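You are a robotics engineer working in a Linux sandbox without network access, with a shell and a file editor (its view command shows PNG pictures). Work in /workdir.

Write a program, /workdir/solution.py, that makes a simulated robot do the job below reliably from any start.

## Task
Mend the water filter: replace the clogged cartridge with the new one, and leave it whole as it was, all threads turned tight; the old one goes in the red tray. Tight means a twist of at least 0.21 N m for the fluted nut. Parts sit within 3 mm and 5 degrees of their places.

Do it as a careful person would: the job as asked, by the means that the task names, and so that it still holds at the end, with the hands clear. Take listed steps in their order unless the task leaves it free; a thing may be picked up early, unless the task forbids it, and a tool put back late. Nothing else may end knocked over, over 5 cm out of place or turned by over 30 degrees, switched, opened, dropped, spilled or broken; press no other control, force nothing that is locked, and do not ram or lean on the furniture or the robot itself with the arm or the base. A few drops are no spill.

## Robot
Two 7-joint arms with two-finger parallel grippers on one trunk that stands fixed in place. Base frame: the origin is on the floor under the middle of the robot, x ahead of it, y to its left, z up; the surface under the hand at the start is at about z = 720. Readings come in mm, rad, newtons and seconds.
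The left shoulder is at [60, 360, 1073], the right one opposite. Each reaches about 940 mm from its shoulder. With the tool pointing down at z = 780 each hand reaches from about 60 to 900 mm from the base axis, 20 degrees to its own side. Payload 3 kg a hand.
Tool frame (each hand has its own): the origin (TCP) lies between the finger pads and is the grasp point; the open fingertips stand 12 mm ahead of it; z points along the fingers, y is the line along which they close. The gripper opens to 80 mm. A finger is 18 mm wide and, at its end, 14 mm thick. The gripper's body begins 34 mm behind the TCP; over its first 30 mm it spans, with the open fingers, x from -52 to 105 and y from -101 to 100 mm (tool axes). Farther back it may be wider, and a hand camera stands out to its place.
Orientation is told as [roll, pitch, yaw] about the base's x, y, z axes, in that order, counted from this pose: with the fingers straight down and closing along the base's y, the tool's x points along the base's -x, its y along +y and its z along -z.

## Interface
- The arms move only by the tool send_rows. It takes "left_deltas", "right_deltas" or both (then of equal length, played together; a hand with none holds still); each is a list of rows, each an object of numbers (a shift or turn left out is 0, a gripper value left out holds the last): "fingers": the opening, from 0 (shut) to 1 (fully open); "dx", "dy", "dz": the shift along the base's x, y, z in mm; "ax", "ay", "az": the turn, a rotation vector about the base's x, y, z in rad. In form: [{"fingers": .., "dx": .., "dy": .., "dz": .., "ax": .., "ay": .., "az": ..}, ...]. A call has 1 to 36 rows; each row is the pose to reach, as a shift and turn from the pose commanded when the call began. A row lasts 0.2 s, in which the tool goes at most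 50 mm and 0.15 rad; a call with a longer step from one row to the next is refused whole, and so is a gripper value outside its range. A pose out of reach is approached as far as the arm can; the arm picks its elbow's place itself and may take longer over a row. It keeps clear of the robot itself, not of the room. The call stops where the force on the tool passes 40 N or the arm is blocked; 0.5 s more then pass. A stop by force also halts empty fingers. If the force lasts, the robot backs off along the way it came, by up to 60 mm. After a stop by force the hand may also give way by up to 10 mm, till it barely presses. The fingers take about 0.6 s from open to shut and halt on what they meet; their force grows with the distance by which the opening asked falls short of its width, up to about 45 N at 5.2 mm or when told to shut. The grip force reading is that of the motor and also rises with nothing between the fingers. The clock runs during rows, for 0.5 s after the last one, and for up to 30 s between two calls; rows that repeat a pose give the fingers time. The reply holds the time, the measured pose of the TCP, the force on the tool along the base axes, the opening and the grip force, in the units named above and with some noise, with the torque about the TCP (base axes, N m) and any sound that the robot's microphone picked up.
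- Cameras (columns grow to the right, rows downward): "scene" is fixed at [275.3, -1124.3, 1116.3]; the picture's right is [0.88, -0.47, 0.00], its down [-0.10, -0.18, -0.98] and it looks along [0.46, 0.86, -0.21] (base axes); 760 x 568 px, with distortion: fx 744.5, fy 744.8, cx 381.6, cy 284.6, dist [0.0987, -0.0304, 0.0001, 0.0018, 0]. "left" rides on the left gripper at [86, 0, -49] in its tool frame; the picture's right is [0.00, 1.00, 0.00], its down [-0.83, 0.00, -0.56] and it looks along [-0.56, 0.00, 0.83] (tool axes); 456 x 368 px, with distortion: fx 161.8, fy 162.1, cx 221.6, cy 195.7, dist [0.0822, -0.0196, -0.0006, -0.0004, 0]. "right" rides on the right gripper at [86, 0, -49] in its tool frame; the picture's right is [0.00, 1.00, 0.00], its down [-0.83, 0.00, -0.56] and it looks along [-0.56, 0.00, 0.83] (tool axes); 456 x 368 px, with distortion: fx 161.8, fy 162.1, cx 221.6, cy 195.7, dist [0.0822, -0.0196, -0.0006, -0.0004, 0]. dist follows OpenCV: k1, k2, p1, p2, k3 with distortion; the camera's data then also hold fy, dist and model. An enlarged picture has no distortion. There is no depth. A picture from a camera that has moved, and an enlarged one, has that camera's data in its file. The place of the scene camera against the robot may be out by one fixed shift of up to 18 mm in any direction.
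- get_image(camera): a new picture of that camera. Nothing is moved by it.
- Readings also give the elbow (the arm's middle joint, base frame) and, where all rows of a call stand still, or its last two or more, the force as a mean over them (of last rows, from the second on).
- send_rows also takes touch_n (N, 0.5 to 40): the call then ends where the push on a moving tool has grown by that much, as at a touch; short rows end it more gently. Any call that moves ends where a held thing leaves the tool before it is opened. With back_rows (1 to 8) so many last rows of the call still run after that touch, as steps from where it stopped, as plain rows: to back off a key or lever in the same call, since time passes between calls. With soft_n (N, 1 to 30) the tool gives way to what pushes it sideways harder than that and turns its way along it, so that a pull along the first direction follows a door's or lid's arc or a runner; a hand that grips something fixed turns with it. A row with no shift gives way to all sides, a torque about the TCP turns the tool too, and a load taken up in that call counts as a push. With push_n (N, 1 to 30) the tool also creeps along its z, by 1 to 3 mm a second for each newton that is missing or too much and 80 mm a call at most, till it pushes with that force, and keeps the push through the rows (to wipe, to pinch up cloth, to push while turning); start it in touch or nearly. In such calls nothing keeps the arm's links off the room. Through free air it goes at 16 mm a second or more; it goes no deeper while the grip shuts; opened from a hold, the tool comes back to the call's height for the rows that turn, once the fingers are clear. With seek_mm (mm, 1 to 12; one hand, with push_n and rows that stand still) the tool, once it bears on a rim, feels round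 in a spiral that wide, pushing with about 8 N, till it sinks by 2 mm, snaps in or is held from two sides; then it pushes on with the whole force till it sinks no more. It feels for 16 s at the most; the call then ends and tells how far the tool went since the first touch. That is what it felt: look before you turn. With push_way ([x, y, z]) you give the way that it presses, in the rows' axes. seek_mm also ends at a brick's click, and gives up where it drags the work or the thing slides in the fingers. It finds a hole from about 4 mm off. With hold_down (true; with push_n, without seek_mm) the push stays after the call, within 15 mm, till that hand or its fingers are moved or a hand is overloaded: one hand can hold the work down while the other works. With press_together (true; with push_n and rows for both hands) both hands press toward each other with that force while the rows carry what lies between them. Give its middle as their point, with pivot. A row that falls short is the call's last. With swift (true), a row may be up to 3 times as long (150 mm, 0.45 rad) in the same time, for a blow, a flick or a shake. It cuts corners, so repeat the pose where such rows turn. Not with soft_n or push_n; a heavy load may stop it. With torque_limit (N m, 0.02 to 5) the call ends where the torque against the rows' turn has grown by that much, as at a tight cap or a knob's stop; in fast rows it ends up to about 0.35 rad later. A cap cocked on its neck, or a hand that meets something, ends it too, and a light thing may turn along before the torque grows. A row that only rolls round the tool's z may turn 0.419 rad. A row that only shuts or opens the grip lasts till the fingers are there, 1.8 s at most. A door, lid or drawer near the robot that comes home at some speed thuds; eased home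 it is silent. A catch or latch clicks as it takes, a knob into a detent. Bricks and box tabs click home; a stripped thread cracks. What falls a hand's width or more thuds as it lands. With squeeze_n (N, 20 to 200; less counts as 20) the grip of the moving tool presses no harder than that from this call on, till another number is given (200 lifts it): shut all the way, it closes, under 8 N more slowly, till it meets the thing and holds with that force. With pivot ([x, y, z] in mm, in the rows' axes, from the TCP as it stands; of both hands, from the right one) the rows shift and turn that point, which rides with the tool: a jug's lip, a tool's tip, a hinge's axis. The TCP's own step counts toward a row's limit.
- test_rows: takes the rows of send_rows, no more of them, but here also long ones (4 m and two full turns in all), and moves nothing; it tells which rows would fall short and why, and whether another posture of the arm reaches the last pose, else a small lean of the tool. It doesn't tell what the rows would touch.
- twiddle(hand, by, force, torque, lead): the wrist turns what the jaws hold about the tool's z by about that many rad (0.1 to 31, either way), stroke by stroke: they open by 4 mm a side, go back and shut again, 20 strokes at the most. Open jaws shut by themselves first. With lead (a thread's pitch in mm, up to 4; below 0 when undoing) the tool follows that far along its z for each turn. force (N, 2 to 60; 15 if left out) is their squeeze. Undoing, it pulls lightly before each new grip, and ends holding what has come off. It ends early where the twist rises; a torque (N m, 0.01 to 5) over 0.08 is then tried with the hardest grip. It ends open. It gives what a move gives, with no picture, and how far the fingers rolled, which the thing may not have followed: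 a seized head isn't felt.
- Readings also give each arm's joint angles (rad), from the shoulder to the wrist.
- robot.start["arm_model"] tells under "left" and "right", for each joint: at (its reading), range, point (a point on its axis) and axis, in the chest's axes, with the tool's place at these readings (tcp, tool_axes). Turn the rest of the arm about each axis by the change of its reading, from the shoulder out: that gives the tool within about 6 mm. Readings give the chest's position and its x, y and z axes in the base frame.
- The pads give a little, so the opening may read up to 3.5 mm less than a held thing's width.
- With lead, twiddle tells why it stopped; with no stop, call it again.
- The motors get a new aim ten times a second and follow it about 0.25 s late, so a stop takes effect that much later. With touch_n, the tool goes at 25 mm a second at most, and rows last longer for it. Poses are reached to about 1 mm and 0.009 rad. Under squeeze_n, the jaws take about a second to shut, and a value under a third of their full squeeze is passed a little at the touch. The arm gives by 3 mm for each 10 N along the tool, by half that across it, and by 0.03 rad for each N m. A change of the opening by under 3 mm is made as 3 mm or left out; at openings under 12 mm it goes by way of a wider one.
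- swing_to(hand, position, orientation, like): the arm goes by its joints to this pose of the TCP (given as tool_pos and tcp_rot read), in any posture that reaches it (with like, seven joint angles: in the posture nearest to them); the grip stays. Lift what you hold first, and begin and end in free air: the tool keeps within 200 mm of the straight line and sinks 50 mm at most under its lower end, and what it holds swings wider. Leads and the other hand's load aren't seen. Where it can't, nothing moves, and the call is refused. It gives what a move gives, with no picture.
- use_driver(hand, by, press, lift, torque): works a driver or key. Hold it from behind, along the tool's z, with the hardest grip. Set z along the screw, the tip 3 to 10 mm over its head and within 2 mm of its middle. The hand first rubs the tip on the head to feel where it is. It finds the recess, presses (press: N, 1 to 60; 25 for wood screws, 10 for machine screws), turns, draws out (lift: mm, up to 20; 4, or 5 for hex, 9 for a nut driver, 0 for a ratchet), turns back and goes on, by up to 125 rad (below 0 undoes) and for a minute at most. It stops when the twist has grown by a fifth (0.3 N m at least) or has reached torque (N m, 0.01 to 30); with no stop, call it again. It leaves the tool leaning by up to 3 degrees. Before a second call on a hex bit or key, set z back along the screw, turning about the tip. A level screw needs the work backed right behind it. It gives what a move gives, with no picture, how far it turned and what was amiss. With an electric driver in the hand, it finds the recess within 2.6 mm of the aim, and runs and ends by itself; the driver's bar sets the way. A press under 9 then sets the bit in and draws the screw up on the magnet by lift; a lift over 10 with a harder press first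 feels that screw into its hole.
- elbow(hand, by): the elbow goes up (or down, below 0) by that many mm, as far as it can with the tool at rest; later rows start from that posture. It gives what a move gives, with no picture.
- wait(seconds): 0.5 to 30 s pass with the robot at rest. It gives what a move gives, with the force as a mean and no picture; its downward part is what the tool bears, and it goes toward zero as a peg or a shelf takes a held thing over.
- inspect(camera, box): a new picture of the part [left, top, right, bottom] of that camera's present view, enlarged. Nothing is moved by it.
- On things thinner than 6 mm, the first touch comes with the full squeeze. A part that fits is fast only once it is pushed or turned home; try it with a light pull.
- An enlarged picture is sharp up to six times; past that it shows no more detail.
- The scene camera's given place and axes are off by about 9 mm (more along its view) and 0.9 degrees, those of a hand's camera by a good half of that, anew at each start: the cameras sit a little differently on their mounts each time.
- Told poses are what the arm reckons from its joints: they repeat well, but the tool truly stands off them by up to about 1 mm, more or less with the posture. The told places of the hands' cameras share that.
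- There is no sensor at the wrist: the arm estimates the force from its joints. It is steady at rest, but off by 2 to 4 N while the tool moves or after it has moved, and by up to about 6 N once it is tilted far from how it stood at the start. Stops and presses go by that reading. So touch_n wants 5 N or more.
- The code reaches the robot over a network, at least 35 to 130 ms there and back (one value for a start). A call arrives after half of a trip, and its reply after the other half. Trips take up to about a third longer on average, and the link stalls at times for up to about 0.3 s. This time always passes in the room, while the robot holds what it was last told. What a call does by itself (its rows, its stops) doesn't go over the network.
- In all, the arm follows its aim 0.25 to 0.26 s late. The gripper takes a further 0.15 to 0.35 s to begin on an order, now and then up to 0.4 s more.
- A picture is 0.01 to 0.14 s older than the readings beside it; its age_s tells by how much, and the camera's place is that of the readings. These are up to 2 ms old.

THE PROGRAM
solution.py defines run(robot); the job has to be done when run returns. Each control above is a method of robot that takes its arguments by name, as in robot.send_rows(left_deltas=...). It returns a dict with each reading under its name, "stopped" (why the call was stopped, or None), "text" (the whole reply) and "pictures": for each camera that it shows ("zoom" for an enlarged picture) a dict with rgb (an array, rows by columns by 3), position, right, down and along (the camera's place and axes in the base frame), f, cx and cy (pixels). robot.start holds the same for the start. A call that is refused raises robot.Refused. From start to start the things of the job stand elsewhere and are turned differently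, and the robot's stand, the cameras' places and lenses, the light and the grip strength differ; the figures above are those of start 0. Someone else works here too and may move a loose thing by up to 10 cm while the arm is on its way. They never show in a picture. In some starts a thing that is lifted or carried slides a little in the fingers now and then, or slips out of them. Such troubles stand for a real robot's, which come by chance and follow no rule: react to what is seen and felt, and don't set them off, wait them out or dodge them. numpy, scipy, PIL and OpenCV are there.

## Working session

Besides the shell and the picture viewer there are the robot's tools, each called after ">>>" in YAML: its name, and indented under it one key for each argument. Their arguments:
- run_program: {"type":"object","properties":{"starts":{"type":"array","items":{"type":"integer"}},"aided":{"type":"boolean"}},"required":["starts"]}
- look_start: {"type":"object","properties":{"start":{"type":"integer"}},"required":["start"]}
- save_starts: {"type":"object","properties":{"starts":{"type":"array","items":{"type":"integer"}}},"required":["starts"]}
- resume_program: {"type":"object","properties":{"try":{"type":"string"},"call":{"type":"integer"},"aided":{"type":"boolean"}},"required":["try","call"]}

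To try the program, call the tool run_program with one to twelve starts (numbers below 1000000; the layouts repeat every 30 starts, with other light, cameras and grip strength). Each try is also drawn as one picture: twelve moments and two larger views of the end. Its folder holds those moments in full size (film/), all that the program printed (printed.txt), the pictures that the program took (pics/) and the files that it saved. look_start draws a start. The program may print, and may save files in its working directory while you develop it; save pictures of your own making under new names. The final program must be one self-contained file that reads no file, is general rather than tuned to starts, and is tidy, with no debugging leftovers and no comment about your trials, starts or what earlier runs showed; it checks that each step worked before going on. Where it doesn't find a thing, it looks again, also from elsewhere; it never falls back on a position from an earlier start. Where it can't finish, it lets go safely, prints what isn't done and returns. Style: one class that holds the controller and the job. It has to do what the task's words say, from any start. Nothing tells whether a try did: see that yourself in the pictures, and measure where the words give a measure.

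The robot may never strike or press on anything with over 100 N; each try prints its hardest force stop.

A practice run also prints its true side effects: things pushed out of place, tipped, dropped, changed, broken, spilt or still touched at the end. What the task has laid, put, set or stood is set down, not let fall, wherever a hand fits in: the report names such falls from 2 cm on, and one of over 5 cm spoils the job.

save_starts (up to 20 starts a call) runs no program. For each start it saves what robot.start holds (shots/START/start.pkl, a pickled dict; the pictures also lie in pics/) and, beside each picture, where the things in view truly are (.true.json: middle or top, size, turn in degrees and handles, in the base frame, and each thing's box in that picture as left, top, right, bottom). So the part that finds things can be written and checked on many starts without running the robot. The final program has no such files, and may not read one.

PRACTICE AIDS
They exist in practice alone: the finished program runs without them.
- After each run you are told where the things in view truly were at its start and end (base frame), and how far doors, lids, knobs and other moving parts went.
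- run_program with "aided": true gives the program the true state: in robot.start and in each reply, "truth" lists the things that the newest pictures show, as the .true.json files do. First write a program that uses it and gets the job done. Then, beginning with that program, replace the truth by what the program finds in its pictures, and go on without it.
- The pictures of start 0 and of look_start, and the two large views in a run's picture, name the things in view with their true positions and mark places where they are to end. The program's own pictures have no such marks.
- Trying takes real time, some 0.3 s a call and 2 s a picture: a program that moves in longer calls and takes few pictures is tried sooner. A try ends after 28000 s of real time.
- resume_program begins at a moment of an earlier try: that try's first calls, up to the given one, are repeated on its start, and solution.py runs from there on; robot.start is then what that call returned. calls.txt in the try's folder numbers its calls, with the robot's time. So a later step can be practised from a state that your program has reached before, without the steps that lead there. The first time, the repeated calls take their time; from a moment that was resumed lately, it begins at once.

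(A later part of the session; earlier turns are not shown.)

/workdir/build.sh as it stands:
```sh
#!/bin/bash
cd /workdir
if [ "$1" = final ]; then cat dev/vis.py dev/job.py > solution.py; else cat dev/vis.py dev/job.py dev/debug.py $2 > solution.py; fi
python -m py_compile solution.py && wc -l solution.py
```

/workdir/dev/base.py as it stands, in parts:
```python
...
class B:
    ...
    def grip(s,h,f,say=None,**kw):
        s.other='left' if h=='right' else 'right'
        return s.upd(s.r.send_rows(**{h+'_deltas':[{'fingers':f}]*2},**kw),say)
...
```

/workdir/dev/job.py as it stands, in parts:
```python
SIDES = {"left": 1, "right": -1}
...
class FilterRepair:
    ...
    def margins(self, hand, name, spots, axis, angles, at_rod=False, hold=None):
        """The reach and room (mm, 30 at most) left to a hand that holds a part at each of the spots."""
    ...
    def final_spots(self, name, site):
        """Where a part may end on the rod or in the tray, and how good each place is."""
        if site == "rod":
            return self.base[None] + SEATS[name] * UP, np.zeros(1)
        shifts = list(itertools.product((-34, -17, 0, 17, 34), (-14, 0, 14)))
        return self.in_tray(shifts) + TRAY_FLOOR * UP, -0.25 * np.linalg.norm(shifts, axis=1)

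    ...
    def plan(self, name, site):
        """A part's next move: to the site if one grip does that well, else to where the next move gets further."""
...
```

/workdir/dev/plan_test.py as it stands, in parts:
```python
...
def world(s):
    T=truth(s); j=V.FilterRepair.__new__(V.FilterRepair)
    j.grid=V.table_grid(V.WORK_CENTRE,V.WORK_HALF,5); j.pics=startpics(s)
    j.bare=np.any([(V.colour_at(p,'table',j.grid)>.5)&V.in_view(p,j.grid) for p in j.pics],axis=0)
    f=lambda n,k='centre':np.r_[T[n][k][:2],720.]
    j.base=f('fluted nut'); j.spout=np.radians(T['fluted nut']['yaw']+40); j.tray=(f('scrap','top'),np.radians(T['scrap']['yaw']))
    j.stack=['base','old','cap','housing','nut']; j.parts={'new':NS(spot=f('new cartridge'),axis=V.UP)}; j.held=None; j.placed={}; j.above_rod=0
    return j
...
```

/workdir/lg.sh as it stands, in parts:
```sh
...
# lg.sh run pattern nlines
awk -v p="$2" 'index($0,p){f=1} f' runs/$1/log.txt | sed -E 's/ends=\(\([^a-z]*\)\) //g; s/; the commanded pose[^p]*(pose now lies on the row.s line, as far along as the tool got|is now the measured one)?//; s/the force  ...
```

View /workdir/runs/023_start122/film.png

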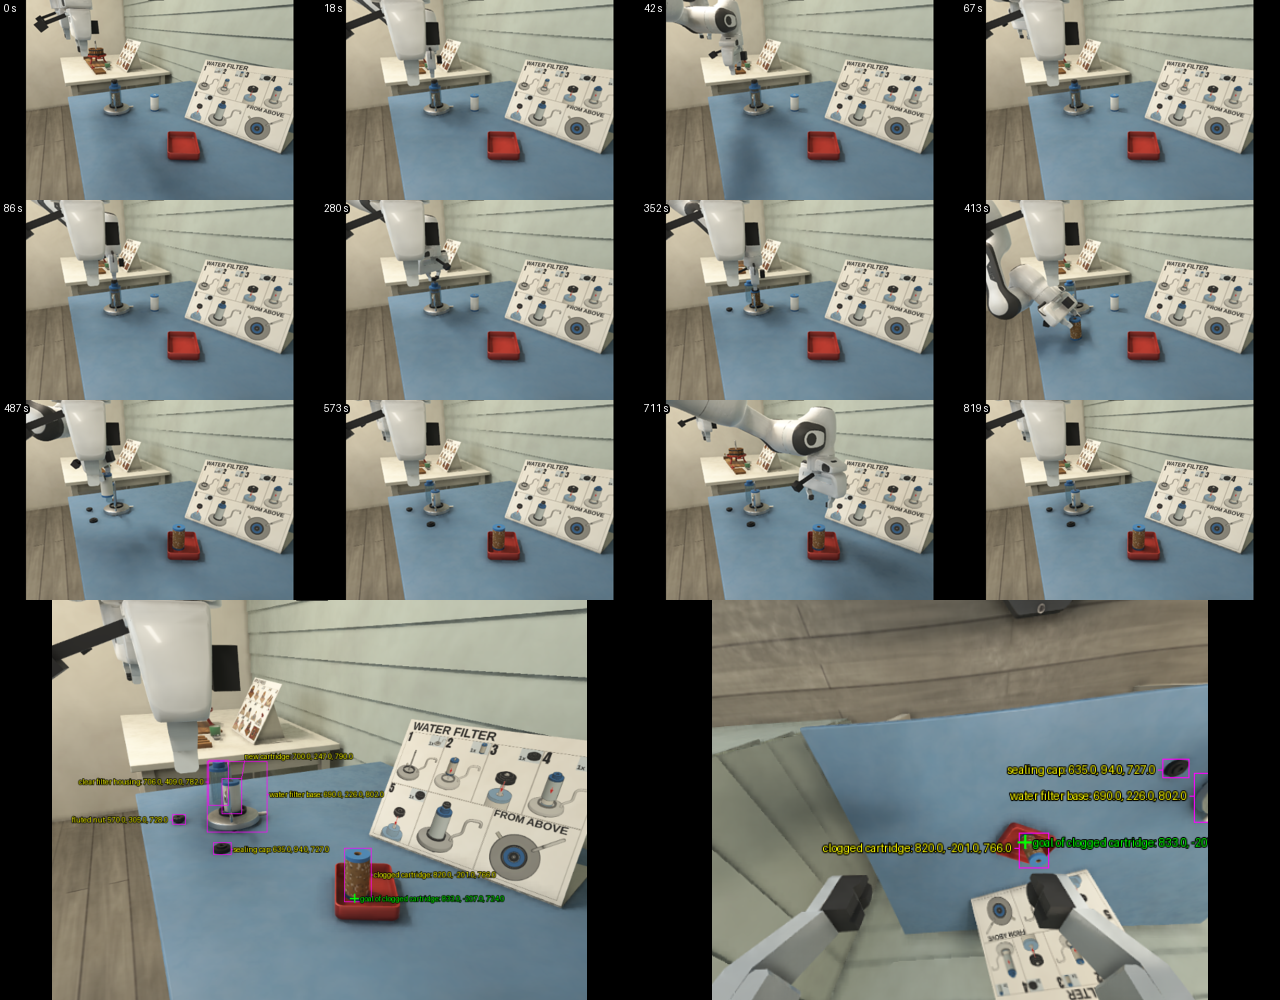

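```bash
cd /workdir && awk '{printf "%s:%s:%s ", $1, int($2), substr($4,1,4)}' runs/023_start122/calls.txt | cut -c1-5200 | tail -c 3300; ls runs/023_start122/pics | grep png | tr '\n' ' ' | tail -c 1500
```

```text
:409:send 125:411:send 126:413:send 127:414:send 128:416:send 129:416:insp 130:418:send 131:422:send 132:425:send 133:429:send 134:429:insp 135:430:send 136:431:send 137:433:send 138:435:send 139:437:send 140:440:send 141:443:send 142:448:send 143:448:insp 144:449:insp 145:452:send 146:454:send 147:455:send 148:457:send 149:458:send 150:458:insp 151:460:send 152:464:send 153:467:send 154:471:send 155:471:insp 156:473:send 157:474:send 158:474:send 159:477:send 160:478:send 161:480:send 162:483:send 163:486:send 164:492:send 165:492:insp 166:496:send 167:498:send 168:499:send 169:500:send 170:502:send 171:502:insp 172:504:send 173:506:send 174:509:send 175:509:insp 176:511:send 177:512:send 178:513:send 179:515:send 180:517:send 181:519:send 182:522:send 183:524:send 184:525:send 185:525:insp 186:525:insp 187:528:send 188:529:send 189:530:send 190:531:send 191:537:send 192:543:send 193:544:send 194:547:send 195:548:send 196:549:send 197:549:insp 198:549:insp 199:552:send 200:559:send 201:559:insp 202:560:send 203:563:send 204:565:send 205:565:insp 206:568:send 207:570:send 208:570:insp 209:573:send 210:575:send 211:575:insp 212:575:insp 213:578:send 214:578:send 215:579:insp 216:581:send 217:582:send 218:582:insp 219:584:send 220:588:send 221:589:send 222:589:insp 223:593:send 224:595:send 225:595:insp 226:598:send 227:600:send 228:600:insp 229:602:send 230:605:send 231:605:insp 232:605:insp 233:610:send 234:612:send 235:612:insp 236:614:send 237:616:send 238:616:insp 239:619:send 240:621:send 241:621:insp 242:622:insp 243:624:send 244:625:send 245:625:insp 246:628:send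 247:629:send 248:629:insp 249:631:send 250:632:send 251:632:insp 252:634:send 253:638:send 254:639:send 255:639:insp 256:640:send 257:644:send 258:647:send 259:647:insp 260:650:send 261:652:send 262:652:insp 263:655:send 264:657:send 265:657:insp 266:658:insp 267:660:send 268:661:send 269:661:insp 270:664:send 271:665:send 272:665:insp 273:667:send 274:668:send 275:668:insp 276:670:send 277:674:send 278:675:send 279:675:insp 280:676:send 281:680:send 282:683:send 283:683:insp 284:685:send 285:688:send 286:688:insp 287:690:send 288:693:send 289:693:insp 290:693:insp 291:695:send 292:696:send 293:696:insp 294:699:send 295:700:send 296:700:insp 297:702:send 298:703:send 299:703:insp 300:706:send 301:709:send 302:710:send 303:710:insp 304:711:send 305:715:send 306:717:send 307:717:insp 308:720:send 309:722:send 310:722:insp 311:725:send 312:727:send 313:727:insp 314:727:insp 315:730:send 316:731:send 317:731:insp 318:733:send 319:734:send 320:734:insp 321:736:send 322:737:send 323:737:insp 324:740:send 325:744:send 326:745:send 327:745:insp 328:746:send 329:749:send 330:752:send 331:752:insp 332:754:send 333:756:send 334:756:insp 335:759:send 336:762:send 337:762:insp 338:762:insp 339:764:send 340:765:send 341:765:insp 342:768:send 343:769:send 344:769:insp 345:771:send 346:772:send 347:772:insp 348:775:send 349:778:send 350:779:send 351:779:insp 352:781:send 353:784:send 354:787:send 355:787:insp 356:789:send 357:791:send 358:791:insp 359:794:send 360:796:send 361:796:insp 362:797:insp 363:799:send 364:800:send 365:800:insp 366:802:send 367:803:send 368:803:insp 369:805:send 370:806:send 371:806:insp 372:809:send 373:813:send 374:814:send 375:814:insp 376:815:send 377:818:send 
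000_left.png 000_right.png 000_scene.png 001_left.png 002_right.png 004_zoom.png 008_zoom.png 011_zoom.png 012_zoom.png 015_zoom.png 018_zoom.png 020_zoom.png 023_zoom.png 027_zoom.png 029_zoom.png 034_zoom.png 036_zoom.png 039_zoom.png 041_zoom.png 045_zoom.png 047_zoom.png 051_zoom.png 055_zoom.png 059_zoom.png 060_zoom.png 062_zoom.png 063_zoom.png 077_zoom.png 084_zoom.png 087_zoom.png 088_zoom.png 099_zoom.png 106_zoom.png 109_zoom.png 110_zoom.png 122_zoom.png 129_zoom.png 133_zoom.png 134_zoom.png 145_zoom.png 152_zoom.png 157_zoom.png 167_zoom.png 168_zoom.png 174_zoom.png 180_zoom.png 191_zoom.png 197_zoom.png 201_zoom.png 212_zoom.png 213_zoom.png 225_zoom.png 226_zoom.png 229_zoom.png 233_zoom.png 236_zoom.png 240_zoom.png 241_zoom.png 244_zoom.png 247_zoom.png 251_zoom.png 254_zoom.png 257_zoom.png 261_zoom.png 262_zoom.png 265_zoom.png 268_zoom.png 271_zoom.png 272_zoom.png 275_zoom.png 278_zoom.png 281_zoom.png 286_zoom.png 290_zoom.png 293_zoom.png 296_zoom.png 297_zoom.png 300_zoom.png 303_zoom.png 306_zoom.png 311_zoom.png 315_zoom.png 318_zoom.png 321_zoom.png 322_zoom.png 325_zoom.png 328_zoom.png 331_zoom.png 336_zoom.png 340_zoom.png 343_zoom.png 346_zoom.png 347_zoom.png 350_zoom.png 353_zoom.png 356_zoom.png 360_zoom.png 365_zoom.png 368_zoom.png 371_zoom.png 372_zoom.png 375_zoom.png 378_zoom.png 381_zoom.png 385_zoom.png 389_zoom.png 393_zoom.png 396_zoom.png 397_zoom.png 400_zoom.png 403_zoom.png 406_zoom.png 410_zoom.png 
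```

```bash
cd /workdir && ./build.sh
```

```text
1638 solution.py
```

>>> run_program:
  starts: [122]
  aided: true

```text
start 122: the program ran to its end; ended at 742 s after 353 calls; force stops 0; side effects: none; picture: runs/024_start122/film.png
truly, at the start (base frame, mm): water filter base middle [690.0, 226.0, 802.0], turned -147.0 degrees; new cartridge middle [885.0, 172.0, 762.0], turned -115.0 degrees; sealing cap middle [700.0, 248.0, 840.0], turned -147.0 degrees; clear filter housing middle [700.0, 248.0, 810.0], turned -147.0 degrees; fluted nut middle [700.0, 248.0, 880.0], turned -147.0 degrees; clogged cartridge middle [700.0, 248.0, 790.0], turned -147.0 degrees; scrap top [833.0, -207.0, 724.0], turned -117.0 degrees
truly, at the end (base frame, mm): 
#60 set_down: LEFT TOOL
#174 sight_part: the new cartridge is not where it was
#208 bring: no hand can move the new cartridge
#231 bring: no hand can move the new cartridge
Stopped: no hand can move the new cartridge. Not done: new cartridge to the rod, sealing cap to the rod, housing to the rod, fluted nut to the rod.
```

```bash
cd /workdir && cp dev/solution_023.py solution.py; grep "plan\|!!\|cap\|mount\|posture" runs/024_start122/log.txt | sed -E 's/ends=\(\([^a-z]*\)\) //g; s/planned_axis=.*//' | cut -c1-230 | head -70
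```

```text
[0s #1]    truth sealing cap [700.0, 248.0, 840.0] 0 -147.0
[32s #24]    mount [-0.80 -2.68 1.09] [-0.09 0.47 0.17] foot [699.8 247.7 720.6] (0.72,0.72,0.57,0.61,0.73,0.85)
[50s #32]    posture right [0.541, 1.107, 0.564, 0.7, -0.506, 1.428, -2.484] [636.7, 187.1, 960.7] [305.8, -161.1, 1152.1]
[58s #38]    mount [0.90 2.90 7.7] [0.34 0.64 0.12] foot [699.5 249.2 720.2] (0.76,0.81,0.74,0.73,0.71,0.83)
[80s #48] plan (nut,table) -> {name=nut grip={hand=left start=[0.00 0.00] axis=[0.00 0.00 1.00] hold=None margin=30.00 strain=0.00} site=table spot=[570.0 305.0 720.0] angles=[0.00 0.00] merit=994.36 margin=30.00} 
[286s #60] !! set_down a move of the left hand failed (stopped in row 15 (left hand): the held thing left the tool; the commanded pose is now the measured one)
[320s #87] plan (nut,table) -> {name=nut grip={hand=left start=[0.00 -0.70] axis=[-0.00 -0.00 -1.00] hold=None margin=22.32 strain=2.09} site=table spot=[570.0 185.0 720.0] angles=[0.00 0.00] merit=-195.56 margin=22.32} 
[353s #100] gauge_load () -> None {name=nut grip={hand=left start=[0.00 -0.70] axis=[-0.00 -0.00 -1.00] hold=None margin=22.32 strain=2.09} width=29.60 foot=[1.03 -0.15 -2.29] axis=[0.01 0.00 1.00] 
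[362s #106] plan (housing,table) -> {name=housing grip={hand=left start=[0.00 0.00] axis=[0.00 0.00 1.00] hold=None margin=30.00 strain=0.00} site=table spot=[705.0 410.0 720.0] angles=[0.00 0.00] merit=993.51 margin=30.00} 
[387s #120] gauge_load () -> None {name=housing grip={hand=left start=[0.00 0.00] axis=[0.00 0.00 1.00] hold=None margin=30.00 strain=0.00} width=34 foot=[-0.86 -0.00 121.6] axis=[0.01 -0.00 -1.00] 
[396s #126] bring (cap,table)
[396s #126] plan (cap,table) -> {name=cap grip={hand=left start=[0.00 0.00] axis=[0.00 0.00 1.00] hold=None margin=30.00 strain=0.00} site=table spot=[585.0 410.0 720.0] angles=[0.00 0.00] merit=992.05 margin=30.00} 
[396s #126] take (cap,{hand=left start=[0.00 0.00] axis=[0.00 0.00 1.00] hold=None margin=30.00 strain=0.00})
[400s #130]    fit p130 cap foot [700.3 248.2 833.7] d [0.18 0.15 -3.83] lean 0.0 score 0.87
[415s #138] set_down ({name=cap grip={hand=left start=[0.00 0.00] axis=[0.00 0.00 1.00] hold=None margin=30.00 strain=0.00} site=table spot=[585.0 410.0 720.0] angles=[0.00 0.00] merit=992.05 margin=30.00})
[423s #141]    fit p141 cap foot [584.3 409.4 767.7] d [-0.54 -0.10 -0.07] lean 0.5 score 0.94
[423s #141]    fit p141 cap foot [593.3 410.1 763.2] d [1.43 -0.12 -5.7] lean 19.3 score 0.39
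[423s #141]    fit p141 cap foot [588.1 410.3 765.5] d [-1.49 0.32 -2.82] lean 5.7 score 0.59
[423s #141]    fit p141 cap foot [584.4 409.4 767.6] d [-2.79 -0.34 -0.24] lean 0.7 score 0.94
[423s #141]    fit p141 cap foot [584.3 409.4 767.7] d [-0.55 -0.10 -0.06] lean 0.5 score 0.94
[423s #141]    fit p141 cap foot [584.2 409.4 767.8] d [1.68 0.14 -0.17] lean 0.3 score 0.94
[423s #141]    fit p141 cap foot [585.7 409.2 762.7] d [5.5 0.21 -5.7] lean 11.3 score 0.57
[423s #141]    fit p141 cap foot [585.4 409.0 761.6] d [7.6 0.23 -7.6] lean 16.0 score 0.51
[423s #141]    fit p141 cap foot [584.3 409.4 767.7] d [0.13 -0.00 -0.05] lean 0.5 score 0.94
[423s #141] gauge_load () -> None {name=cap grip={hand=left start=[0.00 0.00] axis=[0.00 0.00 1.00] hold=None margin=30.00 strain=0.00} width=24 foot=[0.79 -0.36 20.0] axis=[0.01 -0.00 -1.00] 
[430s #145] sight_part (left,cap,[0.00 0.00])
[432s #147]    fit p147 cap foot [585.0 409.1 720.8] d [0.89 -0.29 0.77] lean 0.0 score 0.92
[432s #147] plan (old,tray) -> {name=old grip={hand=right start=[0.70 -0.00] axis=[0.00 0.00 1.00] hold=None margin=8.11 strain=0.00} site=tray spot=[833.7 -205.6 724.0] angles=[0.70 -0.00] merit=126.89 margin=8.11} 
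[467s #163] gauge_load () -> None {name=old grip={hand=right start=[0.70 -0.00] axis=[0.00 0.00 1.00] hold=None margin=8.11 strain=0.00} width=44 foot=[47.6 0.34 61.9] axis=[-0.65 0.01 -0.76] 
[476s #169] plan (new,rod) -> {name=new grip={hand=left start=[0.26 0.00] axis=[0.00 0.00 1.00] hold=None margin=11.03 strain=0.00} site=table spot=[570.0 80.0 720.0] angles=[0.26 0.00] merit=906.02 margin=11.03} 
[489s #174] !! sight_part the new cartridge is not where it was
[512s #191] sight_part (left,cap,[0.00 0.00])
[515s #194]    fit p194 cap foot [585.6 409.5 720.5] d [0.62 0.34 -0.26] lean 0.0 score 0.94
[538s #208] plan (new,rod) -> None 
[538s #208] plan_clearing (new,rod)
[538s #208] plan (new,rod) -> None 
[538s #208] plan (new,rod) -> None 
[538s #208] plan (new,rod) -> None 
[538s #208] plan (new,rod) -> None 
[538s #208] !! bring no hand can move the new cartridge
[560s #224] sight_part (left,cap,[0.00 0.00])
[562s #227]    fit p227 cap foot [585.7 408.9 720.6] d [0.11 -0.53 0.13] lean 0.0 score 0.94
[569s #231] plan (new,rod) -> None 
[569s #231] plan_clearing (new,rod)
[569s #231] plan (new,rod) -> None 
[569s #231] plan (new,rod) -> None 
[569s #231] plan (new,rod) -> None 
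[569s #231] plan (new,rod) -> None 
[569s #231] !! bring no hand can move the new cartridge
[594s #248] sight_part (left,cap,[0.00 0.00])
[597s #251]    fit p251 cap foot [585.4 409.4 720.6] d [-0.34 0.43 -0.01] lean 0.0 score 0.94
[604s #255] plan (new,rod) -> None 
[604s #255] plan_clearing (new,rod)
[604s #255] plan (new,rod) -> None 
[604s #255] plan (new,rod) -> None 
[604s #255] plan (new,rod) -> None 
[604s #255] plan (new,rod) -> None 
[604s #255] !! bring no hand can move the new cartridge
[627s #272] sight_part (left,cap,[0.00 0.00])
[630s #275]    fit p275 cap foot [585.7 409.1 720.7] d [0.30 -0.25 0.09] lean 0.0 score 0.94
[637s #279] plan (new,rod) -> None 
[637s #279] plan_clearing (new,rod)
[637s #279] plan (new,rod) -> None 
[637s #279] plan (new,rod) -> None 
[637s #279] plan (new,rod) -> None 
[637s #279] plan (new,rod) -> None 
[637s #279] !! bring no hand can move the new cartridge
[660s #296] sight_part (left,cap,[0.00 0.00])
[663s #299]    fit p299 cap foot [585.6 409.0 720.7] d [-0.16 -0.10 0.02] lean 0.0 score 0.94
[671s #303] plan (new,rod) -> None 
```

```bash
cd /workdir && grep "truth new\|truth fluted\|fit p[0-9]* new.*lean 0.0\|identify" runs/024_start122/log.txt | awk '/#(5|6|7|8|17|18|19|20|21)[0-9]\]/' | cut -c1-130 | head -20; cd dev; cat > c122.py <<'E'
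from plan_test import *
j=world(2); j.stack=['base','new']; j.placed={'old':'tray','new':'rod'}
S=lambda x,y,z=720.:NS(spot=np.array([x,y,z]),axis=V.UP)
j.parts={'old':S(820,-201,724.),'nut':S(570,305),'housing':S(706,409),'cap':S(635,94)}
print('spout',np.degrees(j.spout))
for sp in (np.degrees(j.spout),-100,-115,-120):
    j.spout=np.radians(sp)
    m=j.plan('cap','rod'); print(sp,m and (m.name,m.site,m.grip.hand,np.degrees(m.grip.start),m.margin))
    for h in V.SIDES:
        print(h,[int(j.margins(h,'cap',j.parts['cap'].spot[None],V.UP,(0,np.radians(V.SIDES[h]*s)))[0]) for s in range(-180,101,20)], 'rod',j.margins(h,'cap',j.final_spots('cap','rod')[0],V.UP,(0,0),True))
E
python c122.py; python - <<'E'
import cv2,numpy as np
ims=[cv2.resize(cv2.imread(f'/workdir/runs/023_start122/pics/{n}_zoom.png'),(456,368)) for n in ('099','106','109','110','122','129','133','134','229','233','240','244')]
cv2.imwrite('/tmp/a.png',np.vstack([np.hstack(ims[i:i+4]) for i in (0,4,8)]))
E
```

```text
[308s #78]    fit p078 new foot [884.9 171.8 721.1] d [-0.12 -0.06 -0.23] lean 0.0 score 0.94
[316s #83] identify (nut,[622.2 319.9 745.0])
[489s #174]    fit p174 new foot [879.3 167.0 721.1] d [-5.6 -4.8 0.00] lean 0.0 score 0.04
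[522s #198]    fit p198 new foot [832.6 -205.1 725.0] d [-0.00 0.39 0.64] lean 0.0 score 0.86
[532s #204] identify (new,[981.6 121.3 745.0])
[538s #208]    fit p208 new foot [947.6 128.1 721.2] d [-6.6 1.84 1.18] lean 0.0 score 0.92
spout -107.0
-107.0 None
left [-7, -7, -5, -5, -7, -7, -7, -7, -7, -7, -7, -5, -5, -4, -4] rod [30.]
right [-5, -5, -7, -7, -7, -7, -7, -5, -4, -4, -4, -7, -7, -7, -7] rod [-240.6]
-100 None
left [-7, -4, -5, -5, -7, -4, -7, -7, -7, -7, -4, -5, -4, -4, -4] rod [30.]
right [-7, -5, -4, -7, -7, -7, -7, -5, -4, -4, -4, -5, -7, -7, -7] rod [-240.6]
-115 None
left [-7, -7, -7, -7, -7, -7, -5, -7, -7, -7, -7, -7, -7, -4, -4] rod [30.]
right [-7, -7, -7, -7, -7, -7, -5, -5, -4, -7, -7, -7, -7, -7, -7] rod [-240.6]
-120 None
left [-7, -7, -7, -7, -5, -7, -5, -5, -7, -7, -7, -7, -7, -5, -4] rod [30.]
right [-7, -7, -7, -7, -7, -4, -5, -5, -4, -7, -7, -7, -7, -7, -5] rod [-240.6]
```

View /tmp/a.png

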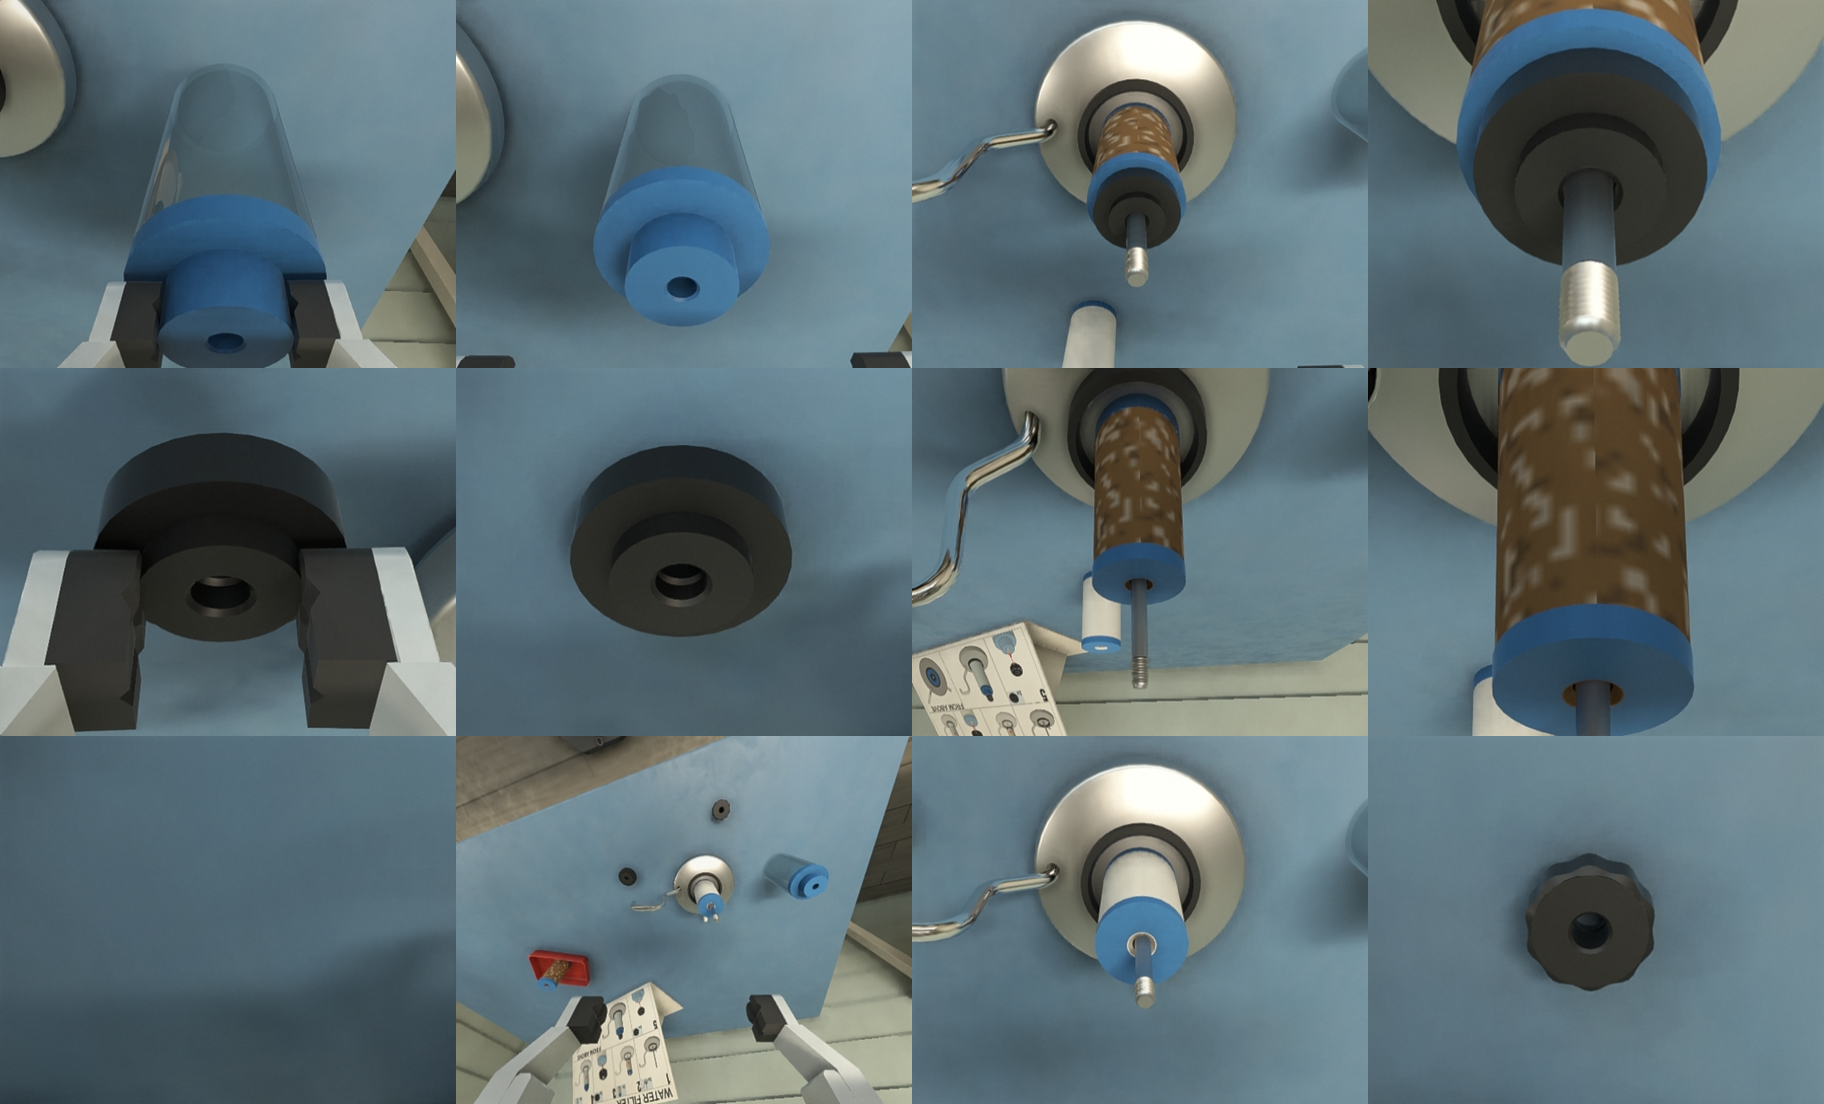

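```bash
cd /workdir; ls; wc -l solution.py dev/vis.py dev/job.py; cmp solution.py dev/solution_023.py && echo same; cat build.sh
```

```text
__pycache__
build.sh
dev
lg.sh
mk.py
mont.py
pics
runs
shots
solution.py
start0
tab.py
  1509 solution.py
   464 dev/vis.py
  1045 dev/job.py
  3018 total
same
#!/bin/bash
cd /workdir
if [ "$1" = final ]; then cat dev/vis.py dev/job.py > solution.py; else cat dev/vis.py dev/job.py dev/debug.py $2 > solution.py; fi
python -m py_compile solution.py && wc -l solution.py
```

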